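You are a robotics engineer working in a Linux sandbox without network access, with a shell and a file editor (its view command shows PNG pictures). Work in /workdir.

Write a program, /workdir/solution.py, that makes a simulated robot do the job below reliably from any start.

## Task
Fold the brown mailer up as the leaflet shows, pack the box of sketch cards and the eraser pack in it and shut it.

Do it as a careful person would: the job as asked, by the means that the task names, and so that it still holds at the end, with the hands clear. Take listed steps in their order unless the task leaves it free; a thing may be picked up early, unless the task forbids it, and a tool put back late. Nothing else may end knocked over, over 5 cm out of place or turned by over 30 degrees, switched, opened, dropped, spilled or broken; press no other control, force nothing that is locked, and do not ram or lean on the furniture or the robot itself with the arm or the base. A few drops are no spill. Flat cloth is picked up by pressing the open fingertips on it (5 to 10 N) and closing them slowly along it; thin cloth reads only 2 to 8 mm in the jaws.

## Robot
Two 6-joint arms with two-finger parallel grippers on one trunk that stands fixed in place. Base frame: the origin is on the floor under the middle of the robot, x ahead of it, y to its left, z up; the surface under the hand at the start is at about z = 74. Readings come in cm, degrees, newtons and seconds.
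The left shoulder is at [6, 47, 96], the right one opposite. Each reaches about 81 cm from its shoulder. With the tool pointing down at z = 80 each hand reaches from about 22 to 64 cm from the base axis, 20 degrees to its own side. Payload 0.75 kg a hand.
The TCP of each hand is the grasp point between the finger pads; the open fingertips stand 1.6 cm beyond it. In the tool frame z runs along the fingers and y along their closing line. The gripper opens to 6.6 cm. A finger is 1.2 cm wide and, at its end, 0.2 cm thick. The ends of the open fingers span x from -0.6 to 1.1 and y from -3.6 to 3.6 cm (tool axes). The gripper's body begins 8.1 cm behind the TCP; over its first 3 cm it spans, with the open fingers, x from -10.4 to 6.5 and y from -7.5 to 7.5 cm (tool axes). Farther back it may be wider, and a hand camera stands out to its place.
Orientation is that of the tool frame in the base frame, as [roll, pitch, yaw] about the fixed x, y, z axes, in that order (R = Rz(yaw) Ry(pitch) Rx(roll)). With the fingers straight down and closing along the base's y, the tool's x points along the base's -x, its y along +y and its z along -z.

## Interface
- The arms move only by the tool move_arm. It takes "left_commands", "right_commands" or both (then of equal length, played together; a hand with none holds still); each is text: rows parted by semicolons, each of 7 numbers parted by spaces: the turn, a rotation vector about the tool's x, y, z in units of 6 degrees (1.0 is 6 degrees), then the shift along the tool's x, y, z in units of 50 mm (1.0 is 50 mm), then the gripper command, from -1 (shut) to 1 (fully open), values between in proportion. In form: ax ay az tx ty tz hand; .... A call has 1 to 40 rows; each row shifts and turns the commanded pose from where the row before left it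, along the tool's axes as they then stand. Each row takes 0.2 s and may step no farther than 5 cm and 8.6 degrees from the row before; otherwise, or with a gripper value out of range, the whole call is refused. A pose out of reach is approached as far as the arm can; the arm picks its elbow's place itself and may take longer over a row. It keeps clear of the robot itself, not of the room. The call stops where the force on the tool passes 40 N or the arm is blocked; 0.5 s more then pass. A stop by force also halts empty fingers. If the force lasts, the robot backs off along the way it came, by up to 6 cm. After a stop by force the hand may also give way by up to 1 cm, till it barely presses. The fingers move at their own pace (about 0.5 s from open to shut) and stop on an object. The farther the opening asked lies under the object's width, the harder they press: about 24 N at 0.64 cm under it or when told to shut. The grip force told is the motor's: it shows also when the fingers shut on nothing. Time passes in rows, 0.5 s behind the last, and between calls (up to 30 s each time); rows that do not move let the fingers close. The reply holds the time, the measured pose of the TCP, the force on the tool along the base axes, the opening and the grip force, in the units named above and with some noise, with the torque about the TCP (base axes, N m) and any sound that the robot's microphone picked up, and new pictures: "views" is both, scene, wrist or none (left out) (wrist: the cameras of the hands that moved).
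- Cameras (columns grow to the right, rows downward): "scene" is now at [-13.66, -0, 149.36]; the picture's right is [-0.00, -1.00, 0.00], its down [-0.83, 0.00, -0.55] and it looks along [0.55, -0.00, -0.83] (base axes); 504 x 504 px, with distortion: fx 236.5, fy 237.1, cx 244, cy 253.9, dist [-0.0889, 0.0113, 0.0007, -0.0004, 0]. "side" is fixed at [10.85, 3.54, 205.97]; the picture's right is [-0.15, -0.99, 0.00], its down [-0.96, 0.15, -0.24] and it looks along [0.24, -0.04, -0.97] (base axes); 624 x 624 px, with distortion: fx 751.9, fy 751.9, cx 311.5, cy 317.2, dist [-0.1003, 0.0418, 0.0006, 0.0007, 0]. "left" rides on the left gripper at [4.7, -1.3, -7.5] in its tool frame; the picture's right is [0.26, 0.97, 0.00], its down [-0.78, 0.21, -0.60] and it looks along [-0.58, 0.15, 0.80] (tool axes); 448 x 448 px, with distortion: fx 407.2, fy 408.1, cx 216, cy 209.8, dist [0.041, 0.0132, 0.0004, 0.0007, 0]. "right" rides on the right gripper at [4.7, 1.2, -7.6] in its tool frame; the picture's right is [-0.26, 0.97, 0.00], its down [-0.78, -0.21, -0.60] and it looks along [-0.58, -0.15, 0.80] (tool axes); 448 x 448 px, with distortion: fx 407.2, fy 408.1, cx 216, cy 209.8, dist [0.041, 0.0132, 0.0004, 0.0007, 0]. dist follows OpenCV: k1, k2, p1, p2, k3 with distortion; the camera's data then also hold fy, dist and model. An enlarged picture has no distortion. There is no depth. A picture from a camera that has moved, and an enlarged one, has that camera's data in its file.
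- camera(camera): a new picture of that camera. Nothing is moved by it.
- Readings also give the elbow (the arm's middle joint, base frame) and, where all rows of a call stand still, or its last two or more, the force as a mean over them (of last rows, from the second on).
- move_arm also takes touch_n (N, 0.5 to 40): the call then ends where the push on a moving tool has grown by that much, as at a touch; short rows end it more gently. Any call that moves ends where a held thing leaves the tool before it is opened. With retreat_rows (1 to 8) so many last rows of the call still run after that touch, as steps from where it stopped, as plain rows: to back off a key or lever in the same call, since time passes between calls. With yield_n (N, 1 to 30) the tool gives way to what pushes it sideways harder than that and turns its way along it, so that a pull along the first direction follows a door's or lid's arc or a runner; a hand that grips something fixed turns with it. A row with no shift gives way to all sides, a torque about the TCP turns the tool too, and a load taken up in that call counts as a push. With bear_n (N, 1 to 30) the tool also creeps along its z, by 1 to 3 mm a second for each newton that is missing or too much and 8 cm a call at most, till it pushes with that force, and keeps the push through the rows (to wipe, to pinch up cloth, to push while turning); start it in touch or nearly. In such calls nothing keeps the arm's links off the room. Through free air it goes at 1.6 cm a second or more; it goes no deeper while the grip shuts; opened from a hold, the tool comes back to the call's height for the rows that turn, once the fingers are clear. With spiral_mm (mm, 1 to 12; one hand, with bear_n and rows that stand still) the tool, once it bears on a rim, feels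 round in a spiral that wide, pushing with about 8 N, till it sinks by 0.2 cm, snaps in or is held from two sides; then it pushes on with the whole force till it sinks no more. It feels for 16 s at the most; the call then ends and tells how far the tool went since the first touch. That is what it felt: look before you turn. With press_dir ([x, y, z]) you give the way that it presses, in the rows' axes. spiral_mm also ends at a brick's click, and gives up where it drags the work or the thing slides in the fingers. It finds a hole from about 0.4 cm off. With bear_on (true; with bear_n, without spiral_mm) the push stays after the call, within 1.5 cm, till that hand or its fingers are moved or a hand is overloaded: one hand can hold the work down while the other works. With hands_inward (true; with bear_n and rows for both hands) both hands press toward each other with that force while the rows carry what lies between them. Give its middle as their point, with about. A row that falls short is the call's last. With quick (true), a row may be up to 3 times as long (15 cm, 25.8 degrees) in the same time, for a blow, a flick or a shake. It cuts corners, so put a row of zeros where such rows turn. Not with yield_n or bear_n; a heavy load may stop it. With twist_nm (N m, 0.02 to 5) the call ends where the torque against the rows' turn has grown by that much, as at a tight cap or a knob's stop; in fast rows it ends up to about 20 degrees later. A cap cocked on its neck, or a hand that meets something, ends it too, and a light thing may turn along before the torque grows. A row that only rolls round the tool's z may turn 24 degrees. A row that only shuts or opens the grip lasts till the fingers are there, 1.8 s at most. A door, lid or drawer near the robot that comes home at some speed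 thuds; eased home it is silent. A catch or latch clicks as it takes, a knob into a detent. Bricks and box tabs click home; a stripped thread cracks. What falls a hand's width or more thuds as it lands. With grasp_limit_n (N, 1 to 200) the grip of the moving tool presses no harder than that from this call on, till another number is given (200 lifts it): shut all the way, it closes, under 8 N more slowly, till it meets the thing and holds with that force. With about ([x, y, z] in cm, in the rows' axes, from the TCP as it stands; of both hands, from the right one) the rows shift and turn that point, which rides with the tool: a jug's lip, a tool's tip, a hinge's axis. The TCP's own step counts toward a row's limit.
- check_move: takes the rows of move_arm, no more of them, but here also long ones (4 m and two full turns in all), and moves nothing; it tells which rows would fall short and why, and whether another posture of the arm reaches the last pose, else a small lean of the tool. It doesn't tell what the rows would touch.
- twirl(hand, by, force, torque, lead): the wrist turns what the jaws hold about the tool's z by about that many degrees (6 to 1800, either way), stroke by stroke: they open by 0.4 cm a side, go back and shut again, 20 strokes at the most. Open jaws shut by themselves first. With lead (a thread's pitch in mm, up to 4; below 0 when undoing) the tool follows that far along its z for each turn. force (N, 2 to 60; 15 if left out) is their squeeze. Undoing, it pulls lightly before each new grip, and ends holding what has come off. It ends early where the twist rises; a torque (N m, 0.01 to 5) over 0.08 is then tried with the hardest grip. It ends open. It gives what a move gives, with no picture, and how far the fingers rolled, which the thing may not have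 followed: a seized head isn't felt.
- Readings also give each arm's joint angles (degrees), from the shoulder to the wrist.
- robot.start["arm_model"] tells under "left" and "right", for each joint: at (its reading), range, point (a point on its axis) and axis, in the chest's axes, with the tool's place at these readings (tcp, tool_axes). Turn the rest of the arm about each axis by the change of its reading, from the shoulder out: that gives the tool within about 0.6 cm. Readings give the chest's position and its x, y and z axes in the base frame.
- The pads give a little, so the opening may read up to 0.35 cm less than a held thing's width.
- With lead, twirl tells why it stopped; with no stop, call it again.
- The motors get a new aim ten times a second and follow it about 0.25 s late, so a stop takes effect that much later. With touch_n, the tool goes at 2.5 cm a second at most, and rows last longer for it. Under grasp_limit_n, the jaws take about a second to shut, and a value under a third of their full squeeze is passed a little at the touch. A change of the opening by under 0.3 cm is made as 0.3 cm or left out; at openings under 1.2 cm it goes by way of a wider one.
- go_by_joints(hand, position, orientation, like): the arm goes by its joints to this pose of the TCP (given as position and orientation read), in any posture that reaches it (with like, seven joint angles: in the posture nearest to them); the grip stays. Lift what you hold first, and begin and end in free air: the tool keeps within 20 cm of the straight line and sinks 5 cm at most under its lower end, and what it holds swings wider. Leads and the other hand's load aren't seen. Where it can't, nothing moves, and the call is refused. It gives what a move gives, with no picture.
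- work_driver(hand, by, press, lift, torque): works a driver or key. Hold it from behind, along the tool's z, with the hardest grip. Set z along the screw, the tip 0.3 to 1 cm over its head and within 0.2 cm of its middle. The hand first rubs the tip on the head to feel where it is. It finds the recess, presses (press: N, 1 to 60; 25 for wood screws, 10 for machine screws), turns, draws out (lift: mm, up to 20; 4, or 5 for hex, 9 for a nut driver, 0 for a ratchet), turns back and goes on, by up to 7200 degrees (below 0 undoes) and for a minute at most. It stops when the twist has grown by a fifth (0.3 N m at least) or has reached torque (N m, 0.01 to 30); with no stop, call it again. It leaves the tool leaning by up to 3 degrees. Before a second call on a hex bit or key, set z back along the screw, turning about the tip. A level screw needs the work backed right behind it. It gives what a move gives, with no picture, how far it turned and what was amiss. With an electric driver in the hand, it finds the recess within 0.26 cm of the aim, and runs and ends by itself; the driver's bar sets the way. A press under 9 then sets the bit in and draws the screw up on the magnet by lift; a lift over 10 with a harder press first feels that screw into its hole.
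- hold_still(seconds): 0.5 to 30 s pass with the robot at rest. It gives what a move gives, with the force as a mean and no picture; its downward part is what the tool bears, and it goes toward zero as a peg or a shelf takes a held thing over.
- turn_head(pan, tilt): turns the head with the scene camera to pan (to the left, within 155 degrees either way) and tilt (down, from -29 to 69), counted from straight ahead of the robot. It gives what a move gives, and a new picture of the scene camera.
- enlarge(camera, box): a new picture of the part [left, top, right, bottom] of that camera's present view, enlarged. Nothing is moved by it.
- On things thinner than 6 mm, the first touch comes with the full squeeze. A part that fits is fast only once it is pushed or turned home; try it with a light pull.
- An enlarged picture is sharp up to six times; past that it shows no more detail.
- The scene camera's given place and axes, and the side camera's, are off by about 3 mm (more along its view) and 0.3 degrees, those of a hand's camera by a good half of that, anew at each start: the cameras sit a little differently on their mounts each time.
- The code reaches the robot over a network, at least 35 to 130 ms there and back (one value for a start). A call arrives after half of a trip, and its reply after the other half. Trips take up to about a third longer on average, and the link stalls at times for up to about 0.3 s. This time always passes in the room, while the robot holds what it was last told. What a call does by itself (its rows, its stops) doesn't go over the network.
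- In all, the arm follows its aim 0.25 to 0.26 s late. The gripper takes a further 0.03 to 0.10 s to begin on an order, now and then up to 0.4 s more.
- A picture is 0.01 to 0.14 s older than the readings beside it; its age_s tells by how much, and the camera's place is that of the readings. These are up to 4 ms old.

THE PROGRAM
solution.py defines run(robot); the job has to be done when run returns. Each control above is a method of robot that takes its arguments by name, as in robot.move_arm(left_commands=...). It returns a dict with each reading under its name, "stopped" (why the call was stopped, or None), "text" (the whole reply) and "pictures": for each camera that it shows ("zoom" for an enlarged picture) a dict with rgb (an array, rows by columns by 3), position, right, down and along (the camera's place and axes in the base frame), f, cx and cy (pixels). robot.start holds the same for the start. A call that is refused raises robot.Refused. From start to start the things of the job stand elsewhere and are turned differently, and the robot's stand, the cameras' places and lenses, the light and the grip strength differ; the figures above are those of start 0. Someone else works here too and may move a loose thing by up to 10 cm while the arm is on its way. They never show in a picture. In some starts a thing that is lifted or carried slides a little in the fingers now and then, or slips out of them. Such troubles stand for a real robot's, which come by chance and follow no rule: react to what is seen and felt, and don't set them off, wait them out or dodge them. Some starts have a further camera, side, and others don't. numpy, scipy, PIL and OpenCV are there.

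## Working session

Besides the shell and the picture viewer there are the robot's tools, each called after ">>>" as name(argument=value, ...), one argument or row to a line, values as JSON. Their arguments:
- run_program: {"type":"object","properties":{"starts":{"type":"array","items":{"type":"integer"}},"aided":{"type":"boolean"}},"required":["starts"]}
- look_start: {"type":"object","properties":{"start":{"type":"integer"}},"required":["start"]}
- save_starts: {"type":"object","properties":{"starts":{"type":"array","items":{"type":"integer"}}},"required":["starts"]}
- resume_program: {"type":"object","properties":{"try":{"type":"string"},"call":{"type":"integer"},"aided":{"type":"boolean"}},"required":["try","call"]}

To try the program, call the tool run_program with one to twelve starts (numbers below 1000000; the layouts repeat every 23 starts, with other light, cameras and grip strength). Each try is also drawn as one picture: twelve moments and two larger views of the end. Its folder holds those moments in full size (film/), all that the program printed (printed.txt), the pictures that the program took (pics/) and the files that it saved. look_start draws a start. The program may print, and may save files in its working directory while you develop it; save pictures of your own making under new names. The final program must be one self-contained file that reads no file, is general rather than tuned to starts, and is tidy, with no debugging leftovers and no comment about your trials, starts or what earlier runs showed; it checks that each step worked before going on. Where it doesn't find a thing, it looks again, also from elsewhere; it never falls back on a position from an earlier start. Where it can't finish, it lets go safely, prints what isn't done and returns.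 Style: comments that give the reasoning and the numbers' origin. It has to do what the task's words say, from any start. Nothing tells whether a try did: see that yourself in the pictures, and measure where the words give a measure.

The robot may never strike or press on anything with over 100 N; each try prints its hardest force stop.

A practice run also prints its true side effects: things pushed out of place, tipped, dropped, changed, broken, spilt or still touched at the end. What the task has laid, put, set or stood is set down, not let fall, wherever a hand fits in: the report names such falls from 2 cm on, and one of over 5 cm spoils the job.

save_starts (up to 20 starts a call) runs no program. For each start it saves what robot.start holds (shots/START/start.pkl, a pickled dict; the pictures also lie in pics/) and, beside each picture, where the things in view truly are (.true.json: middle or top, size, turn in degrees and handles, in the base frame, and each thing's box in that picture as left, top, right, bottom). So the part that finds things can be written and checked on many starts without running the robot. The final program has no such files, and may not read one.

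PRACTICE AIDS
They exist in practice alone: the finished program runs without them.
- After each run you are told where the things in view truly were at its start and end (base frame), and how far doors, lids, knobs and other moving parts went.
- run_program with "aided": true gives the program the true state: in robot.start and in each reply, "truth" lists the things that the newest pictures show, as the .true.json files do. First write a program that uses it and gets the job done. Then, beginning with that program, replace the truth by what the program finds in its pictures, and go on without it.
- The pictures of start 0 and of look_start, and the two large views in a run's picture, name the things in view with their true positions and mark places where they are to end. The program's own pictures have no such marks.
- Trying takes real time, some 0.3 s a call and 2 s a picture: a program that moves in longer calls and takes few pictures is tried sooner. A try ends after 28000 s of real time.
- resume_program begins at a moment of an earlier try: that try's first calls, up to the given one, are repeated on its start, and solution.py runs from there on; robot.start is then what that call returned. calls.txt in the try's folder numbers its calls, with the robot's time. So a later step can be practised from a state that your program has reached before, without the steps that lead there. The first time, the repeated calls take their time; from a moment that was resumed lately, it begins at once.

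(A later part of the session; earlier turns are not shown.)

```bash
cd /workdir && for s in 0 1 2 4 5 7; do echo "=== $s"; grep -E "^(LOOK|FIND|CLOSE|!!|M |D |palette|UNMOVED|NOT DONE|====)" runs/057_start$s/log.txt | cut -c1-230 | head -70; done | head -150
```

```text
=== 0
==== stage 0
D (-0.08 0.06 -0.4)
M (31.69 -3.29 -17.1) easel 43.6 28.6 leaflet 64.4 table 22.4
palette 1 [-7.87 -8.   77.81 -1.5  15.99]
palette -1 [-8.63 -7.58 85.08 -2.53 16.15]
palette 0 [-8.91 -8.08 79.03 -2.42 16.07]
==== stage 1
FIND the box of sketch cards (51.30 -25.37 30.6) in M (25.23 -15.33 47.7)  true (51.45 -25.60 30.6) tilt 0
CLOSE (-0.00 -0.15 0.0)
LOOK #34 t65 (31.69 -3.29 -17.1) err (-0.00 -0.00 0.0) tilt 0 misfit [0.3] 
FIND the box of sketch cards (49.85 -43.50 -25.8) in M (29.18 -33.08 -8.7)  true (49.92 -43.79 -25.4) tilt 0
==== stage 2
FIND the eraser pack (53.38 14.32 -160.8) in M (15.55 23.22 -143.7)  true (53.62 14.39 -160.4) tilt 0
CLOSE (-0.33 0.03 0.3)
LOOK #49 t90 (31.69 -3.29 -17.1) err (-0.00 -0.00 0.0) tilt 0 misfit [0.4] 
FIND the eraser pack (27.34 27.21 80.4) in M (-13.14 27.87 97.5)  true (27.41 27.37 -99.4) tilt 0
==== stage 3
LOOK #58 t106 (32.70 -4.80 -3.0) err (-0.04 0.07 -0.1) tilt 0 misfit [0.4] 
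LOOK #82 t185 (32.83 -4.99 -4.5) err (0.06 -0.00 -0.1) tilt 0 misfit [0.2] back=75 BEl=2 BEr=5
LOOK #89 t202 (32.84 -5.36 -1.5) err (-0.04 -0.00 0.3) tilt 0 misfit [0.4] 
LOOK #100 t245 (35.39 -5.36 -0.0) err (0.01 0.01 0.4) tilt 0 misfit [0.6] back=92 BEl=-18 BEr=-14
==== stage 4
LOOK #108 t263 (38.79 -5.30 0.8) err (-0.00 -0.00 0.0) tilt 0 misfit [0.6] 
LOOK #132 t338 (38.18 -5.06 3.8) err (-0.02 0.01 -0.0) tilt 0 misfit [0.5] front=74 FEl=0 FEr=3
LOOK #144 t389 (39.33 -5.40 -0.2) err (-0.16 0.00 0.2) tilt 0 misfit [0.4] front=92 FEl=-18 FEr=-16
==== stage 5
LOOK #162 t444 (39.44 -5.26 -0.2) err (-0.15 0.03 0.2) tilt 0 misfit [2.5] FEl=92 BEl=92
==== stage 6
LOOK #181 t506 (39.40 -5.40 -1.0) err (-0.10 0.05 0.3) tilt 0 misfit [0.5] front=87 FEr=92 BEr=94
==== stage 7
LOOK #194 t537 (39.40 -5.65 -1.8) err (-0.10 0.05 0.2) tilt 0 misfit [7.4] Oul=36 Inl=4/1
LOOK #211 t579 (39.54 -5.44 -2.1) err (-0.15 0.07 0.2) tilt 0 misfit [0.3] Oul=90 Inl=99
==== stage 8
LOOK #224 t613 (39.34 -5.32 -1.4) err (-0.14 0.04 0.1) tilt 0 misfit [0.3] Our=37 Inr=4
LOOK #241 t656 (39.48 -5.54 -1.3) err (-0.12 0.02 -0.1) tilt 0 misfit [0.0] Our=89 Inr=94/99
==== stage 9
FIND the box of sketch cards (49.85 -43.50 -25.8) in M (11.23 -37.71 -24.5)  true (49.92 -43.79 -25.4) tilt 0
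CLOSE (0.27 -0.10 0.0)
LOOK #256 t683 (39.51 -5.54 -1.4) err (-0.09 0.02 -0.2) tilt 0 misfit [0.0] 
FIND the box of sketch cards (39.29 -8.08 -1.2) in M (-0.16 -2.55 0.2)  true (39.37 -8.11 -1.4) tilt 0
==== stage 10
FIND the eraser pack (27.34 27.21 80.4) in M (-12.97 32.44 81.8)  true (27.41 27.37 -99.4) tilt 0
CLOSE (0.25 0.02 -0.3)
LOOK #274 t717 (39.51 -5.44 -1.5) err (-0.06 -0.02 -0.0) tilt 0 misfit [0.2] 
FIND the eraser pack (39.73 -1.80 -1.2) in M (0.11 3.64 0.3)  true (39.91 -1.82 178.6) tilt 0
==== stage 11
LOOK #289 t764 (39.65 -5.39 -0.6) err (-0.11 0.02 0.1) tilt 0 misfit [0.1] lid=3 tuck=55 Wgl=-2 Wgr=1
LOOK #302 t814 (47.58 -1.40 -0.0) err (-0.14 -0.03 0.4) tilt 0 misfit [0.1] lid=30 tuck=44 Wgl=80 Wgr=80
LOOK #318 t874 (47.58 -1.29 -0.5) err (-0.21 0.03 0.2) tilt 0 misfit [0.0] lid=94 tuck=90 Wgl=84 Wgr=88
!! all done, t=874
=== 1
==== stage 0
D (0.24 0.52 0.3)
M (39.52 -13.74 1.7) easel 43.6 24.6 leaflet 67.2 table 22.4
palette 1 [-8.05 -7.67 89.34 -1.92 16.05]
palette -1 [-9.21 -8.32 65.   -2.55 16.16]
palette 0 [-8.36 -7.55 66.35 -2.36 16.28]
==== stage 1
FIND the box of sketch cards (54.71 -29.70 -15.6) in M (14.70 -16.42 -17.3)  true (54.88 -29.83 164.3) tilt 0
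CLOSE (0.50 -0.03 -0.3)
LOOK #34 t65 (39.48 -13.75 1.7) err (-0.03 -0.05 0.4) tilt 0 misfit [0.9] 
FIND the box of sketch cards (49.05 -42.97 154.8) in M (8.67 -29.50 153.1)  true (49.24 -43.16 155.3) tilt 0
==== stage 2
FIND the eraser pack (55.50 5.17 24.0) in M (16.59 18.42 22.3)  true (55.72 5.27 -155.7) tilt 0
CLOSE (0.15 0.10 1.2)
LOOK #45 t84 (39.48 -13.75 1.7) err (-0.03 -0.05 0.4) tilt 0 misfit [0.9] 
FIND the eraser pack (50.37 9.55 24.3) in M (11.59 22.95 22.6)  true (50.50 9.65 -155.7) tilt 0
CLOSE (0.15 -0.05 0.3)
LOOK #58 t109 (39.48 -13.75 1.7) err (-0.03 -0.05 0.4) tilt 0 misfit [0.8] 
FIND the eraser pack (28.04 27.18 79.8) in M (-10.19 41.26 78.1)  true (28.12 27.45 -99.7) tilt 0
==== stage 3
LOOK #69 t131 (35.11 -6.57 1.4) err (-0.02 -0.05 0.2) tilt 0 misfit [0.9] 
!! standing the back wall up: a hand has no hold of the board
LOOK #93 t206 (35.33 -6.82 2.2) err (-0.04 -0.01 -0.0) tilt 0 misfit [0.7] back=0 BEl=0 BEr=22
LOOK #100 t224 (34.25 -5.72 0.5) err (-0.02 -0.06 0.2) tilt 0 misfit [0.9] 
LOOK #124 t302 (34.43 -5.93 -0.7) err (-0.03 -0.12 0.2) tilt 0 misfit [0.8] back=76 BEl=1 BEr=4
LOOK #135 t347 (35.53 -5.54 -1.2) err (-0.02 -0.05 -0.3) tilt 0 misfit [1.0] back=92 BEl=-18 BEr=-16
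==== stage 4
LOOK #142 t364 (39.25 -5.61 0.0) err (-0.12 -0.02 -0.3) tilt 0 misfit [0.6] back=88
!! standing the front wall up: a move was cut short: stopped in row 8 (right hand): the force on the tool passed its limit at 44 N (the readings are from after the stop); the commanded pose is now the measured one
LOOK #166 t429 (39.93 -5.68 1.2) err (-0.05 -0.05 -0.2) tilt 0 misfit [0.5] front=1 FEl=0 Inr=-2 FEr=6
LOOK #190 t507 (39.77 -6.29 1.2) err (-0.11 -0.06 0.1) tilt 0 misfit [0.5] front=75 FEl=0 FEr=3
LOOK #202 t557 (39.11 -5.54 0.2) err (-0.04 -0.10 0.2) tilt 0 misfit [0.6] front=92 FEl=-18 FEr=-16
==== stage 5
LOOK #220 t613 (39.32 -5.43 -1.3) err (-0.14 -0.04 -0.1) tilt 0 misfit [0.6] front=84 tuck=1 FEl=92 BEl=-2 Wgl=1
LOOK #231 t642 (39.58 -5.07 -0.7) err (-0.10 -0.08 -0.0) tilt 0 misfit [0.6] FEl=92 BEl=92
==== stage 6
LOOK #250 t704 (39.82 -5.65 -1.7) err (-0.15 -0.06 0.0) tilt 0 misfit [1.7] FEr=93 BEr=93
==== stage 7
LOOK #263 t736 (39.51 -5.50 -1.1) err (-0.06 -0.08 -0.3) tilt 0 misfit [3.9] front=90 Oul=38 Inl=5/1
LOOK #280 t777 (39.54 -5.39 -0.8) err (-0.12 -0.10 0.0) tilt 0 misfit [0.1] Oul=88 Inl=97
==== stage 8
LOOK #293 t811 (39.65 -5.32 -0.1) err (-0.23 -0.08 0.4) tilt 0 misfit [0.3] Our=40 Inr=-0
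LOOK #310 t853 (39.65 -5.25 -0.1) err (-0.19 -0.05 -0.1) tilt 0 misfit [0.2] tuck=2 Wgl=3 Our=90 Inr=94/99 Wgr=3
==== stage 9
FIND the box of sketch cards (49.05 -42.97 154.8) in M (9.50 -37.69 154.9)  true (49.24 -43.16 155.3) tilt 0
CLOSE (-0.60 0.05 -0.3)
LOOK #325 t882 (39.47 -5.61 1.8) err (-0.21 -0.10 0.4) tilt 0 misfit [0.2] 
FIND the box of sketch cards (39.45 -8.67 1.8) in M (-0.12 -3.07 0.0)  true (39.58 -8.60 -178.7) tilt 0
==== stage 10
FIND the eraser pack (28.04 27.18 79.8) in M (-10.42 33.12 78.1)  true (28.12 27.45 -99.7) tilt 0
CLOSE (0.12 0.05 0.3)
LOOK #343 t915 (39.44 -5.61 1.6) err (-0.24 -0.10 0.2) tilt 0 misfit [0.3] 
FIND the eraser pack (39.62 -1.94 -177.6) in M (0.28 3.67 -179.2)  true (39.75 -1.90 -178.7) tilt 0
==== stage 11
LOOK #358 t962 (39.37 -5.61 1.6) err (-0.31 -0.10 0.2) tilt 0 misfit [0.4] lid=4 tuck=61 Wgl=4 Wgr=2
LOOK #371 t1012 (48.00 -1.75 1.2) err (-0.17 -0.08 -0.2) tilt 0 misfit [0.4] lid=31 tuck=44 Wgl=79 Wgr=78
LOOK #388 t1075 (48.57 -1.81 2.2) err (-0.27 -0.04 0.0) tilt 0 misfit [0.3] lid=94 tuck=90 Wgl=86 Wgr=64/89
!! all done, t=1075
=== 2
==== stage 0
D (-0.73 0.35 -0.5)
M (35.37 1.21 -7.3) easel 43.2 39.0 leaflet 63.6 table 22.0
palette 1 [-6.09 -9.87 75.64  1.81 16.08]
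palette -1 [ -7.13 -10.27  83.41   1.13  15.75]
palette 0 [-7.29 -9.85 75.05  0.65 16.12]
==== stage 1
FIND the box of sketch cards (45.64 -20.92 -66.6) in M (12.99 -20.64 -59.3)  true (45.79 -21.06 113.5) tilt 0
CLOSE (0.23 0.08 -0.6)
LOOK #34 t65 (35.37 1.21 -7.2) err (0.00 0.00 0.1) tilt 0 misfit [0.5] 
FIND the box of sketch cards (49.30 -37.74 155.4) in M (18.70 -36.90 162.6)  true (49.45 -37.99 155.5) tilt 0
==== stage 2
FIND the eraser pack (49.18 28.75 159.9) in M (10.26 29.05 167.1)  true (49.32 28.92 159.5) tilt 0
CLOSE (0.00 -0.23 -1.2)
LOOK #49 t87 (35.37 1.21 -7.2) err (0.00 0.00 0.1) tilt 0 misfit [1.6] 
FIND the eraser pack (27.57 32.90 79.8) in M (-11.70 30.47 87.0)  true (27.56 33.10 80.5) tilt 0
==== stage 3
LOOK #59 t107 (34.15 0.25 -1.7) err (0.01 0.01 0.1) tilt 0 misfit [0.8] 
!! standing the back wall up: a hand has no hold of the board
LOOK #83 t183 (34.64 -0.08 -1.2) err (0.08 -0.02 0.1) tilt 0 misfit [0.7] back=-1 BEl=-0 BEr=20
LOOK #107 t266 (34.89 0.02 -2.3) err (0.07 -0.02 0.3) tilt 0 misfit [0.0] back=75 BEl=2 BEr=7/3
LOOK #118 t310 (35.57 -0.04 0.2) err (0.03 -0.01 0.1) tilt 0 misfit [0.4] back=91 BEl=-19 BEr=-15
==== stage 4
LOOK #125 t328 (39.25 0.04 0.0) err (-0.02 0.01 0.1) tilt 0 misfit [0.8] 
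LOOK #149 t403 (39.08 -0.25 0.8) err (-0.10 0.02 0.1) tilt 0 misfit [0.3] front=74 FEl=0 FEr=3
LOOK #161 t454 (39.25 -0.11 -0.2) err (-0.07 -0.01 0.1) tilt 0 misfit [0.3] front=92 FEl=-18 FEr=-16
==== stage 5
LOOK #179 t510 (39.50 0.10 -1.0) err (-0.07 0.00 -0.1) tilt 0 misfit [2.9] front=86 FEl=92 BEl=95
==== stage 6
LOOK #198 t573 (39.68 0.03 -0.2) err (-0.06 -0.03 0.1) tilt 0 misfit [2.0] FEr=93 BEr=94
==== stage 7
LOOK #211 t605 (39.64 -0.00 -0.3) err (-0.06 -0.01 -0.0) tilt 0 misfit [9.6] front=91 Oul=37 Inl=4/1
LOOK #228 t648 (39.72 0.03 -0.1) err (-0.16 -0.06 0.4) tilt 0 misfit [0.3] Oul=89 Inl=94/99
==== stage 8
LOOK #241 t682 (39.61 0.14 0.5) err (-0.10 -0.06 0.0) tilt 0 misfit [0.2] Our=37 Inr=3
LOOK #258 t725 (39.68 -0.11 0.4) err (-0.13 -0.02 -0.1) tilt 0 misfit [0.3] Our=90 Inr=94/99
==== stage 9
FIND the box of sketch cards (49.29 -37.74 156.0) in M (9.35 -37.70 155.6)  true (49.45 -37.99 155.5) tilt 0
CLOSE (-0.50 0.05 -1.5)
```

```bash
cd /workdir && for s in 2 4 5 7; do echo "=== $s"; grep -E "^(LOOK|FIND|CLOSE|!!|M |D |UNMOVED|NOT DONE|====)" runs/057_start$s/log.txt | cut -c1-200 | if [ $s = 2 ]; then tail -12; else cat; fi; done
```

```text
=== 2
LOOK #273 t754 (39.72 -0.07 0.5) err (-0.12 -0.05 0.0) tilt 0 misfit [0.1] 
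FIND the box of sketch cards (39.78 -2.80 1.8) in M (0.03 -2.73 1.3)  true (39.85 -2.80 -178.5) tilt 0
==== stage 10
FIND the eraser pack (27.57 32.90 79.8) in M (-11.85 33.08 79.3)  true (27.56 33.10 80.5) tilt 0
CLOSE (0.05 0.15 0.6)
LOOK #291 t788 (39.72 -0.07 0.4) err (-0.12 0.01 -0.1) tilt 0 misfit [0.4] 
FIND the eraser pack (39.63 3.50 -0.6) in M (-0.07 3.57 -1.0)  true (39.70 3.50 -0.5) tilt 0
==== stage 11
LOOK #306 t836 (39.79 -0.11 0.5) err (-0.12 -0.02 0.0) tilt 0 misfit [0.1] lid=2 tuck=59 Wgl=2 Wgr=-1
LOOK #319 t885 (47.68 -1.68 0.8) err (-0.22 -0.00 -0.2) tilt 0 misfit [0.0] lid=30 tuck=44 Wgl=80 Wgr=78
LOOK #335 t947 (47.68 -1.68 0.4) err (-0.28 0.01 0.2) tilt 0 misfit [0.0] lid=95 tuck=84 Inl=100 Wgl=82/89 Wgr=66/89
!! all done, t=947
=== 4
==== stage 0
D (-0.08 -0.09 0.5)
M (35.86 -5.28 -30.2) easel 48.0 24.2 leaflet 69.2 table 23.6
==== stage 1
FIND the box of sketch cards (50.43 -33.80 -19.8) in M (26.94 -17.31 10.4)  true (50.62 -33.94 160.5) tilt 0
CLOSE (0.40 -0.05 -0.6)
LOOK #34 t67 (35.86 -5.28 -30.2) err (0.00 0.00 0.0) tilt 0 misfit [0.4] 
FIND the box of sketch cards (49.41 -43.57 154.5) in M (30.97 -26.27 -175.3)  true (49.61 -43.75 154.5) tilt 0
==== stage 2
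FIND the eraser pack (63.24 12.39 114.0) in M (14.76 29.04 144.2)  true (63.51 12.58 114.5) tilt 0
!! setting the eraser pack aside: the eraser pack has been moved
LOOK #47 t90 (35.86 -5.28 -30.2) err (0.00 0.01 0.0) tilt 0 misfit [0.5] 
FIND the eraser pack (63.26 12.40 113.7) in M (14.77 29.06 143.9)  true (63.51 12.58 114.5) tilt 0
!! setting the eraser pack aside: the eraser pack has been moved
LOOK #58 t111 (35.86 -5.28 -30.2) err (0.00 0.01 0.0) tilt 0 misfit [0.4] 
FIND the eraser pack (63.24 12.39 114.0) in M (14.76 29.04 144.2)  true (63.51 12.58 114.5) tilt 0
!! setting the eraser pack aside: the eraser pack has been moved
LOOK #69 t132 (35.86 -5.28 -30.2) err (0.00 0.01 0.0) tilt 0 misfit [0.5] 
FIND the eraser pack (63.26 12.40 113.7) in M (14.77 29.06 143.9)  true (63.51 12.58 114.5) tilt 0
!! setting the eraser pack aside: the eraser pack has been moved
LOOK #80 t153 (35.86 -5.28 -30.2) err (0.00 0.01 0.0) tilt 0 misfit [0.4] 
FIND the eraser pack (63.25 12.40 114.0) in M (14.77 29.06 144.2)  true (63.51 12.58 114.5) tilt 0
!! setting the eraser pack aside: the eraser pack has been moved
LOOK #91 t174 (35.86 -5.28 -30.2) err (0.00 0.01 0.0) tilt 0 misfit [0.4] 
FIND the eraser pack (63.26 12.40 113.7) in M (14.77 29.06 143.9)  true (63.51 12.58 114.5) tilt 0
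!! setting the eraser pack aside: the eraser pack has been moved
LOOK #102 t195 (35.86 -5.28 -30.2) err (0.00 0.01 0.0) tilt 0 misfit [0.4] 
FIND the eraser pack (63.26 12.40 113.7) in M (14.77 29.06 143.9)  true (63.51 12.58 114.5) tilt 0
!! setting the eraser pack aside: the eraser pack has been moved
LOOK #113 t215 (35.86 -5.28 -30.2) err (0.00 0.01 0.0) tilt 0 misfit [0.5] 
FIND the eraser pack (63.24 12.39 114.0) in M (14.76 29.04 144.2)  true (63.51 12.58 114.5) tilt 0
!! NOT DONE: setting the eraser pack aside
NOT DONE: setting the eraser pack aside
=== 5
==== stage 0
D (-0.25 -0.09 0.1)
M (37.23 9.03 -19.0) easel 42.8 39.0 leaflet 66.8 table 22.0
==== stage 1
FIND the box of sketch cards (52.16 -27.01 132.0) in M (25.85 -29.21 151.0)  true (52.28 -27.22 132.1) tilt 0
CLOSE (-0.03 -0.15 -0.6)
LOOK #34 t69 (37.19 9.04 -19.0) err (-0.03 0.00 0.0) tilt 0 misfit [0.3] 
FIND the box of sketch cards (49.81 -38.00 -24.6) in M (27.25 -40.37 -5.6)  true (49.89 -38.22 156.1) tilt 0
==== stage 2
FIND the eraser pack (60.80 29.59 167.4) in M (15.63 27.12 -173.6)  true (61.01 29.69 168.1) tilt 0
CLOSE (-0.27 0.02 -0.3)
LOOK #49 t95 (37.19 9.04 -19.0) err (-0.03 0.00 0.0) tilt 0 misfit [6.2] 
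FIND the eraser pack (27.43 32.88 -100.8) in M (-17.00 19.36 -81.8)  true (27.51 32.95 80.1) tilt 0
==== stage 3
LOOK #60 t119 (34.40 1.26 -3.0) err (-0.04 0.04 0.1) tilt 0 misfit [0.9] 
LOOK #84 t200 (34.78 1.23 -5.2) err (0.03 0.04 0.1) tilt 0 misfit [0.8] back=75 BEl=2 BEr=6/3
LOOK #92 t218 (35.46 -0.11 0.4) err (0.03 0.06 -0.1) tilt 0 misfit [0.9] 
LOOK #103 t262 (35.61 -0.04 0.4) err (0.10 0.08 0.1) tilt 0 misfit [0.9] back=93 BEl=-18 BEr=-14
==== stage 4
LOOK #111 t280 (39.18 -0.11 0.2) err (-0.03 0.05 -0.0) tilt 0 misfit [0.9] 
LOOK #135 t358 (39.00 -0.44 1.2) err (0.00 0.09 0.2) tilt 0 misfit [1.4] front=74 FEl=0 FEr=3
LOOK #147 t410 (39.22 -0.00 0.2) err (-0.08 0.06 -0.1) tilt 0 misfit [0.9] front=92 back=88 FEl=-20 FEr=-16
==== stage 5
!! folding the left ears in: the left hand did not get where it was meant to
LOOK #169 t476 (40.18 -0.74 -7.2) err (-0.08 0.07 0.2) tilt 0 misfit [0.4] front=86 FEl=92 BEl=2
LOOK #177 t495 (39.75 0.00 -2.0) err (-0.09 0.05 0.0) tilt 0 misfit [0.7] 
LOOK #188 t529 (39.79 0.10 -1.9) err (-0.09 0.04 0.1) tilt 0 misfit [0.9] FEl=92 BEl=94
==== stage 6
LOOK #207 t593 (39.96 -0.05 -1.8) err (-0.09 0.09 0.1) tilt 0 misfit [1.3] FEr=94 BEr=93
==== stage 7
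LOOK #220 t627 (39.96 -0.12 -2.3) err (-0.07 0.02 0.2) tilt 0 misfit [1.0] front=90 Oul=38 Inl=2
LOOK #237 t673 (40.00 0.02 -2.3) err (-0.13 0.05 0.3) tilt 0 misfit [0.0] Oul=88 Inl=94/99
==== stage 8
LOOK #250 t707 (40.01 0.27 -1.7) err (-0.13 0.02 0.1) tilt 0 misfit [0.0] Our=38 Inr=1
LOOK #267 t753 (40.15 0.20 -1.7) err (-0.13 0.05 -0.1) tilt 0 misfit [0.0] Our=89 Inr=95/99
==== stage 9
FIND the box of sketch cards (49.81 -37.98 155.4) in M (10.79 -37.87 157.1)  true (49.89 -38.22 156.1) tilt 0
CLOSE (-0.25 0.05 0.0)
LOOK #282 t783 (40.22 0.20 -1.6) err (-0.13 0.03 0.2) tilt 0 misfit [0.0] 
FIND the box of sketch cards (40.13 -2.40 -1.2) in M (-0.02 -2.60 0.4)  true (40.25 -2.44 179.1) tilt 0
==== stage 10
FIND the eraser pack (27.43 32.84 79.2) in M (-13.70 32.27 80.8)  true (27.51 32.95 80.1) tilt 0
CLOSE (0.30 -0.02 -0.0)
LOOK #300 t818 (40.22 0.20 -1.6) err (-0.13 0.03 0.2) tilt 0 misfit [0.1] 
FIND the eraser pack (40.25 3.75 -1.8) in M (-0.07 3.55 -0.2)  true (40.34 3.66 -1.9) tilt 0
==== stage 11
LOOK #315 t867 (40.36 0.16 -1.3) err (-0.12 0.09 0.1) tilt 0 misfit [0.1] lid=0 tuck=56 Wgl=-1 Wgr=-2
LOOK #328 t917 (47.50 -1.43 0.2) err (-0.21 0.02 -0.1) tilt 0 misfit [0.1] lid=27 tuck=64/45 Wgl=80 Wgr=80
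LOOK #344 t982 (47.75 -1.11 -1.6) err (-0.20 0.09 0.3) tilt 0 misfit [0.0] lid=94 tuck=90 Wgl=67/89 Wgr=88
!! all done, t=982
=== 7
==== stage 0
D (-0.64 -0.18 0.3)
M (31.64 4.02 3.5) easel 37.6 39.0 leaflet 61.2 table 21.6
==== stage 1
FIND the box of sketch cards (34.95 -26.68 112.8) in M (1.43 -30.84 109.3)  true (35.01 -26.78 113.3) tilt 0
CLOSE (0.07 -0.10 -0.3)
LOOK #34 t70 (31.64 4.02 3.5) err (-0.00 0.00 -0.0) tilt 0 misfit [0.3] 
FIND the box of sketch cards (49.95 -37.71 155.4) in M (15.73 -42.78 151.9)  true (50.27 -38.00 155.3) tilt 0
==== stage 2
FIND the eraser pack (49.05 33.78 6.0) in M (19.20 28.63 2.5)  true (49.17 34.00 5.3) tilt 0
CLOSE (0.10 0.18 -0.6)
LOOK #49 t94 (31.67 4.02 3.5) err (0.03 0.00 -0.0) tilt 0 misfit [0.2] 
FIND the eraser pack (27.51 32.76 79.2) in M (-2.39 28.94 75.7)  true (27.48 32.98 80.3) tilt 0
==== stage 3
LOOK #59 t110 (32.82 0.47 -0.7) err (-0.03 0.04 -0.2) tilt 0 misfit [0.3] 
LOOK #83 t190 (32.78 0.18 -0.9) err (-0.02 0.02 -0.2) tilt 0 misfit [0.1] back=75 BEl=0 BEr=4
LOOK #94 t236 (35.32 0.00 -0.0) err (-0.05 -0.02 0.0) tilt 0 misfit [0.1] back=92 BEl=-20 BEr=-17
==== stage 4
LOOK #102 t254 (38.65 0.11 0.2) err (-0.06 -0.03 0.1) tilt 0 misfit [0.5] 
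LOOK #126 t330 (38.51 0.03 1.0) err (-0.03 -0.00 -0.2) tilt 0 misfit [0.4] front=74 FEl=-0 FEr=3
LOOK #138 t381 (39.14 -0.03 -0.4) err (-0.11 0.03 -0.3) tilt 0 misfit [0.6] front=92 back=87 FEl=-20 FEr=-15
==== stage 5
LOOK #156 t439 (39.33 0.21 -0.4) err (-0.11 0.02 -0.3) tilt 0 misfit [7.6] front=87 FEl=94 BEl=94
==== stage 6
LOOK #175 t503 (39.43 -0.15 -1.1) err (-0.08 0.01 -0.5) tilt 0 misfit [0.6] FEr=94 BEr=94
==== stage 7
LOOK #188 t536 (39.08 -0.14 -1.1) err (-0.09 0.01 -0.3) tilt 0 misfit [8.7] front=90 Oul=37 Inl=5/1
LOOK #205 t581 (39.15 -0.07 -1.1) err (-0.15 -0.04 0.2) tilt 0 misfit [0.0] Oul=89 Inl=94/100
==== stage 8
LOOK #218 t615 (39.08 0.08 -0.7) err (-0.11 -0.05 -0.1) tilt 0 misfit [0.4] Our=37 Inr=4
LOOK #235 t660 (39.19 -0.14 -0.8) err (-0.17 -0.07 0.1) tilt 0 misfit [0.2] tuck=4/0 Our=90 Inr=102/99
==== stage 9
FIND the box of sketch cards (49.95 -37.71 155.4) in M (11.29 -37.42 156.2)  true (50.27 -38.00 155.3) tilt 0
CLOSE (-0.33 0.08 -0.0)
LOOK #250 t689 (39.19 -0.11 -0.9) err (-0.17 -0.03 -0.0) tilt 0 misfit [0.1] 
FIND the box of sketch cards (39.35 -2.72 -180.0) in M (0.20 -2.61 -179.1)  true (39.48 -2.76 -179.7) tilt 0
==== stage 10
FIND the eraser pack (27.51 32.76 79.2) in M (-12.19 32.68 80.1)  true (27.48 32.98 80.3) tilt 0
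CLOSE (0.17 0.10 0.6)
LOOK #268 t724 (39.19 -0.11 -0.9) err (-0.17 -0.03 -0.0) tilt 0 misfit [0.2] 
FIND the eraser pack (39.13 3.58 -1.2) in M (-0.11 3.69 -0.3)  true (39.24 3.64 -1.7) tilt 0
==== stage 11
LOOK #283 t772 (39.33 -0.18 -0.6) err (-0.14 -0.02 -0.3) tilt 0 misfit [0.3] lid=5 tuck=56 Wgl=2 Wgr=1
LOOK #296 t823 (47.68 -1.50 0.6) err (-0.20 -0.03 -0.9) tilt 0 misfit [0.0] lid=31 tuck=44 FEl=96/90 Wgl=80 Wgr=80
LOOK #312 t884 (47.71 -1.43 0.9) err (-0.35 -0.01 -0.2) tilt 0 misfit [0.0] lid=96 tuck=82 Wgl=85 Inr=104/92 Wgr=82/89
!! all done, t=884
```

```bash
cd /workdir && grep -n -B28 -A3 "has no hold" runs/057_start1/log.txt | cut -c1-170; echo; grep -n -B16 -A8 "cut short" runs/057_start1/log.txt | cut -c1-170
```

```text
56-  #53 pick:1508<set_aside | l 11.5 22.9 0.3 lag 0.1 -0.1 0.5 F -1 2 2 o3.88
57-  #54 set_aside:1564<clear_away | l -10.5 41.3 2.2 lag -0.2 0.3 -0.2 F -2 2 2 o3.88
58-  #55 put:1521<set_aside | l -10.3 41.2 0.9 lag -0.4 0.4 -0.1 F 0 1 2 o3.88
59-  #56 put:1523<set_aside | l -10.3 41.2 0.9 lag -0.4 0.4 -0.1 F -1 1 1 o6.56
60-  #57 leave:864<put | l -6.1 41.0 30.3 lag -0.2 -0.1 -0.3 F 0 -1 -1 o6.56
61-LOOK #58 t109 (39.48 -13.75 1.7) err (-0.03 -0.05 0.4) tilt 0 misfit [0.8] 
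62-FIND the eraser pack (28.04 27.18 79.8) in M (-10.19 41.26 78.1)  true (28.12 27.45 -99.7) tilt 0
63-saved s2 call 60 t 108.9
64-==== stage 3
65-  #62 come:870<drag | l 4.1 12.9 1.3 lag -0.1 0.1 -0.1 F 0 0 1 o0.00 | r 4.0 -13.0 1.3 lag 0.0 -0.0 -0.1 F 0 0 2 o0.00
66-  #64 drag:1197<bring | l 4.1 12.9 0.2 lag -0.1 0.1 0.0 F -2 2 10 o0.00 | r 4.0 -13.0 0.3 lag -0.0 0.0 -0.0 F -2 -0 15 o0.00
67-  #65 drag:1199<bring | l -0.6 21.2 0.3 lag -0.2 0.1 -0.0 F 5 -4 4 o0.00 | r -0.9 -5.5 0.3 lag -0.7 0.8 -0.1 F 5 -3 4 o0.00
68-  #66 drag:1203<bring | l -0.7 21.4 0.3 lag -0.3 -0.1 -0.0 F 3 -3 4 o0.00 | r -1.3 -4.8 0.3 lag -1.1 0.9 -0.1 F 5 -2 5 o0.00
69-  #67 drag:1203<bring | l -0.7 21.4 0.2 lag -0.3 -0.3 0.0 F -5 8 11 o0.00 | r -1.7 -4.6 0.3 lag -1.0 0.7 -0.1 F 6 -2 4 o0.00
70-  #68 leave:864<drag | l -5.9 41.0 30.1 lag -0.4 -0.1 -0.1 F 0 -1 -0 o0.00 | r -7.8 -13.1 30.1 lag -0.1 0.1 -0.1 F -0 0 -2 o0.00
71-LOOK #69 t131 (35.11 -6.57 1.4) err (-0.02 -0.05 0.2) tilt 0 misfit [0.9] 
72-  #70 come:870<hold | l 8.2 6.1 1.4 lag 0.1 -0.1 0.0 F 0 -0 1 o2.96
73-  #72 hold:892<pry_ear | l 8.4 6.0 0.5 lag -0.1 0.0 -0.2 F -3 4 22 o2.98
74-  #73 come:870<pry_ear | r 7.9 -12.7 1.2 lag 0.1 -0.2 0.1 F 0 0 2 o4.20
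75-  #74 pry_ear:1219<stand_wall | r 7.8 -12.4 0.4 lag 0.2 0.1 -0.0 F -6 -10 8 o4.36
76-  #75 pry_ear:1222<stand_wall | r 8.0 -11.6 2.4 lag 0.0 0.2 0.3 F -4 -9 4 o4.32
77-  #76 pry_ear:1224<stand_wall | r 8.1 -12.3 2.9 lag -0.1 0.0 0.3 F 5 4 -2 o4.20
78-  #77 leave:864<pry_ear | r -3.1 -20.5 30.2 lag -0.5 0.1 -0.2 F -0 -1 -2 o4.20
79-  #78 leave:864<unhold | l -2.1 33.8 30.3 lag -0.1 -0.2 -0.3 F 3 -1 2 o2.96
80-  #79 come:870<hold | l -1.1 0.1 0.8 lag 0.1 -0.1 0.6 F -2 6 2 o6.60
81-  #81 hold:892<raise_wall | l -1.0 -0.3 0.6 lag -0.0 0.3 -0.3 F 2 1 18 o6.56
82-  #82 come:870<raise_wall | r 8.0 -14.4 2.7 lag -0.4 -0.0 -0.3 F -4 -1 2 o3.52
83-  #83 raise_wall:1257<stand_wall | r 9.0 -10.9 2.2 lag -0.3 0.5 0.4 F -3 -1 -3 o0.64
84:!! standing the back wall up: a hand has no hold of the board
85-  #84 withdraw:913<stand_wall | r 9.1 -11.0 2.0 lag -0.1 0.1 0.2 F -5 -2 1 o1.64
86-  #85 withdraw:913<stand_wall | r 11.0 -15.1 5.8 lag -0.1 -0.0 0.2 F -0 -0 -4 o1.64
87-  #86 withdraw:913<stand_wall | r 11.0 -15.2 20.0 lag -0.2 0.1 0.0 F -0 1 -2 o1.64

137-  #141 leave:864<drag | l -4.1 32.7 30.3 lag -0.1 -0.2 -0.3 F -1 0 -2 o0.00 | r -3.0 -21.5 30.0 lag -0.1 -0.1 -0.0 F 1 -0 -2 o0.00
138-LOOK #142 t364 (39.25 -5.61 0.0) err (-0.12 -0.02 -0.3) tilt 0 misfit [0.6] back=88
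139-  #143 come:870<hold | l -8.5 6.1 1.6 lag 0.2 -0.1 -0.1 F -1 -0 2 o3.02
140-  #145 hold:892<pry_ear | l -8.3 5.9 0.5 lag -0.0 0.1 -0.2 F -3 5 22 o3.06
141-  #146 come:870<pry_ear | r -8.2 -13.2 1.4 lag 0.2 0.2 -0.0 F 1 -0 2 o4.18
142-  #147 pry_ear:1219<stand_wall | r -8.1 -12.7 0.4 lag 0.1 0.3 -0.0 F -4 -9 5 o4.32
143-  #148 pry_ear:1222<stand_wall | r -8.1 -11.8 2.4 lag 0.1 0.4 0.2 F -2 -9 4 o4.32
144-  #149 pry_ear:1224<stand_wall | r -8.1 -12.3 3.0 lag 0.1 0.0 0.2 F 2 4 -3 o4.18
145-  #150 leave:864<pry_ear | r -7.4 -20.9 29.8 lag 0.1 -0.4 0.2 F -1 2 -2 o4.18
146-  #151 leave:864<unhold | l -6.7 32.6 30.1 lag -0.5 -0.0 -0.2 F 1 -1 -3 o3.02
147-  #152 come:870<hold | l -1.1 1.2 1.3 lag 0.1 -0.2 0.2 F -0 -0 1 o6.60
148-  #154 hold:892<raise_wall | l -1.0 1.0 0.3 lag 0.0 -0.0 -0.1 F -4 10 24 o6.60
149-  #155 come:870<raise_wall | r -7.2 -14.5 2.3 lag -0.4 0.1 0.1 F -1 -2 4 o3.38
150-   keys ['stopped', 'text', 't', "right joints allow a turn about the tool's z of", 'chest position', 'chest axes', 'head pan, tilt', 'stops so far', 'stopped in row 
151-   >> stopped in row 8 (right hand): the force on the tool passed its limit at 44 N (the readings are from after the stop); the commanded pose is now the measured one
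152-  #156 raise_wall:1257<stand_wall | r -7.2 -14.5 1.6 lag 0.0 0.0 0.0 F -2 -1 2 o3.62
153:!! standing the front wall up: a move was cut short: stopped in row 8 (right hand): the force on the tool passed its limit at 44 N (the readings are from after the st
154-  #157 withdraw:913<stand_wall | r -7.0 -14.4 1.9 lag -0.2 -0.1 -0.3 F -1 -0 5 o4.52
155-  #158 withdraw:913<stand_wall | r -9.3 -18.6 5.5 lag 0.1 0.0 0.1 F 1 1 -4 o4.60
156-  #159 withdraw:913<stand_wall | r -9.6 -18.9 19.8 lag 0.4 0.3 0.2 F -0 1 -3 o4.60
157-  #160 leave:864<withdraw | r -7.7 -21.7 29.8 lag 0.4 0.3 0.2 F 0 2 -3 o4.60
158-  #161 withdraw:913<stand_wall | l 0.0 0.2 2.4 lag -1.0 0.8 -2.0 F -0 -1 -2 o6.60
159-  #162 withdraw:913<stand_wall | l -1.6 0.3 9.3 lag -1.1 0.7 -3.1 F 4 -9 -1 o6.60
160-  #163 withdraw:913<stand_wall | l -2.3 1.0 23.8 lag -0.4 0.1 -3.8 F -3 7 -1 o6.60
161-  #164 leave:864<withdraw | l -6.8 33.3 32.5 lag -0.5 -0.7 -2.5 F 2 -2 2 o6.60
```

```bash
cd /workdir && ls runs/057_start1 runs/057_start1/film; ls runs/057_start1/pics | wc -l; sed -n 150,160p runs/057_start1/calls.txt | cut -c1-300; cat runs/057_start1/printed.txt; grep -n -B4 -A3 "has no hold" runs/057_start2/log.txt | cut -c1-170; grep -h "raise_wall:1257" runs/05[3-7]*/log.txt | cut -c1-150; grep -n -B14 -A6 "did not get" runs/057_start5/log.txt | cut -c1-170
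```

```text
runs/057_start1:
calls.txt
data2.pkl
film
film.png
log.txt
pics
printed.txt
solution.py
state_s0.pkl
state_s1.pkl
state_s10.pkl
state_s11.pkl
state_s2.pkl
state_s3.pkl
state_s4.pkl
state_s5.pkl
state_s6.pkl
state_s7.pkl
state_s8.pkl
state_s9.pkl

runs/057_start1/film:
00_0s.png
01_40s.png
02_74s.png
03_125s.png
04_185s.png
05_258s.png
06_338s.png
07_467s.png
08_653s.png
09_855s.png
10_955s.png
11_1075s.png
196
150 386.4 s move_arm
151 390.5 s move_arm
152 397.5 s move_arm
153 397.6 s enlarge
154 399.5 s move_arm
155 404.9 s move_arm
156 407.0 s move_arm
157 408.6 s move_arm
158 410.1 s move_arm
159 413.3 s move_arm
160 414.8 s move_arm
standing the back wall up: a hand has no hold of the board
standing the front wall up: a move was cut short: stopped in row 8 (right hand): the force on the tool passed its limit at 44 N (the readings are from after the stop); the commanded pose is now the measured one
all done, t=1075
71-  #69 come:870<hold | l -1.1 0.1 1.3 lag 0.1 -0.1 0.1 F -2 3 2 o6.58
72-  #71 hold:892<raise_wall | l -1.0 -0.3 0.6 lag -0.0 0.3 -0.4 F 1 1 21 o6.60
73-  #72 come:870<raise_wall | r 7.6 -14.4 2.4 lag 0.0 -0.1 0.0 F -3 -1 2 o3.63
74-  #73 raise_wall:1257<stand_wall | r 9.0 -10.9 2.2 lag -0.3 0.5 0.5 F -4 -4 0 o0.71
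75:!! standing the back wall up: a hand has no hold of the board
76-  #74 withdraw:913<stand_wall | r 9.1 -10.9 2.1 lag -0.1 0.0 0.1 F -4 -2 2 o1.73
77-  #75 withdraw:913<stand_wall | r 10.9 -15.2 5.8 lag -0.0 0.1 0.2 F 4 3 -3 o1.70
78-  #76 withdraw:913<stand_wall | r 11.0 -15.2 19.8 lag -0.1 0.1 0.2 F 1 0 -3 o1.70
  #72 raise_wall:1257<stand_wall | r 8.9 -10.8 2.2 lag -0.2 0.4 0.4 F -1 -2 -2 o0.36
  #122 raise_wall:1257<stand_wall | r -8.6 -10.7 2.4 lag -0.1 0.3 0.3 F -3 -5 1 o0.40
  #83 raise_wall:1257<stand_wall | r 9.0 -10.9 2.2 lag -0.3 0.5 0.4 F -3 -1 -3 o0.64
  #114 raise_wall:1257<stand_wall | r 9.2 -10.8 2.2 lag -0.5 0.4 0.4 F -2 -2 -5 o0.52
  #156 raise_wall:1257<stand_wall | r -7.2 -14.5 1.6 lag 0.0 0.0 0.0 F -2 -1 2 o3.62
  #180 raise_wall:1257<stand_wall | r -8.2 -11.1 2.1 lag -0.5 0.7 0.5 F 1 0 -3 o0.36
  #73 raise_wall:1257<stand_wall | r 9.0 -10.9 2.2 lag -0.3 0.5 0.5 F -4 -4 0 o0.71
  #97 raise_wall:1257<stand_wall | r 8.9 -10.7 2.2 lag -0.2 0.3 0.4 F -2 -3 -0 o0.55
  #139 raise_wall:1257<stand_wall | r -8.3 -11.0 2.2 lag -0.4 0.6 0.5 F 2 3 -5 o0.44
  #74 raise_wall:1257<stand_wall | r 9.1 -10.7 2.3 lag -0.4 0.3 0.4 F -3 -3 -0 o0.32
  #125 raise_wall:1257<stand_wall | r -8.4 -11.0 2.3 lag -0.4 0.6 0.4 F 2 -2 -2 o0.38
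  #73 raise_wall:1257<stand_wall | r 8.8 -10.8 2.0 lag -0.1 0.4 0.6 F -3 -3 -2 o0.42
  #116 raise_wall:1257<stand_wall | r -8.4 -10.8 2.3 lag -0.3 0.4 0.4 F 1 1 -2 o0.42
138-  #146 leave:864<set_wall | l -7.6 26.9 30.4 lag 0.1 0.1 -0.4 F -0 0 -3 o3.46 | r -7.6 -27.2 30.1 lag 0.1 0.2 -0.1 F 0 0 -2 o3.52
139-LOOK #147 t410 (39.22 -0.00 0.2) err (-0.08 0.06 -0.1) tilt 0 misfit [0.9] front=92 back=88 FEl=-20 FEr=-16
140-saved s4 call 147 t 409.6
141-==== stage 5
142-  #148 come:870<hold | r -1.8 -3.5 1.0 lag 0.1 0.3 0.4 F 0 1 1 o0.00
143-  #150 hold:892<hold_floor | r -1.6 -3.4 0.3 lag -0.1 0.2 -0.0 F -4 -7 23 o0.00
144-  #152 come:870<fold_ear | l -10.9 15.2 5.4 lag -0.0 0.0 0.0 F -3 1 2 o4.38
145-  #153 sweep:1331<fold_ear | l -4.3 9.6 1.9 lag -0.2 -0.3 0.2 F -2 4 2 o4.38
146-  #154 sweep:1331<fold_ear | l -5.1 7.0 2.8 lag -0.3 -0.3 0.2 F 1 1 -3 o2.30
147-  #155 fold_ear:1339<fold_ears | l -5.1 6.9 2.9 lag -0.2 -0.2 0.1 F 1 -0 -1 o0.54
148-  #156 sweep:1331<fold_ear | l -4.5 10.3 1.6 lag 0.1 -0.1 0.2 F 3 -2 -4 o4.35
149-  #157 leave:864<fold_ear | l -7.3 26.9 30.2 lag 0.2 0.1 -0.2 F 0 -0 -2 o4.35
150-  #158 come:870<fold_ear | l 11.2 15.1 4.8 lag 0.1 0.1 0.2 F -3 1 2 o4.35
151-  #159 sweep:1331<fold_ear | l 8.5 13.0 3.3 lag -3.8 -3.7 -1.1 F -3 24 18 o4.32
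152:!! folding the left ears in: the left hand did not get where it was meant to
153-  #160 withdraw:913<fold_ears | l 8.4 13.1 3.3 lag 0.0 -0.1 -0.0 F -1 0 -2 o5.34
154-  #161 withdraw:913<fold_ears | l 8.1 17.7 7.0 lag 0.0 -0.1 0.1 F 6 -1 -3 o5.34
155-  #162 withdraw:913<fold_ears | l 8.0 17.8 19.8 lag 0.1 -0.1 0.2 F -0 -1 -3 o5.34
156-  #163 leave:864<withdraw | l -7.1 27.0 30.3 lag -0.0 0.0 -0.3 F 3 -1 1 o5.34
157-  #164 withdraw:913<fold_ears | r -0.8 -3.9 0.5 lag -0.3 0.1 -0.2 F -1 -1 0 o1.02
158-  #165 withdraw:913<fold_ears | r -1.8 -6.2 5.6 lag -0.1 0.2 0.2 F 2 3 -2 o0.99
```

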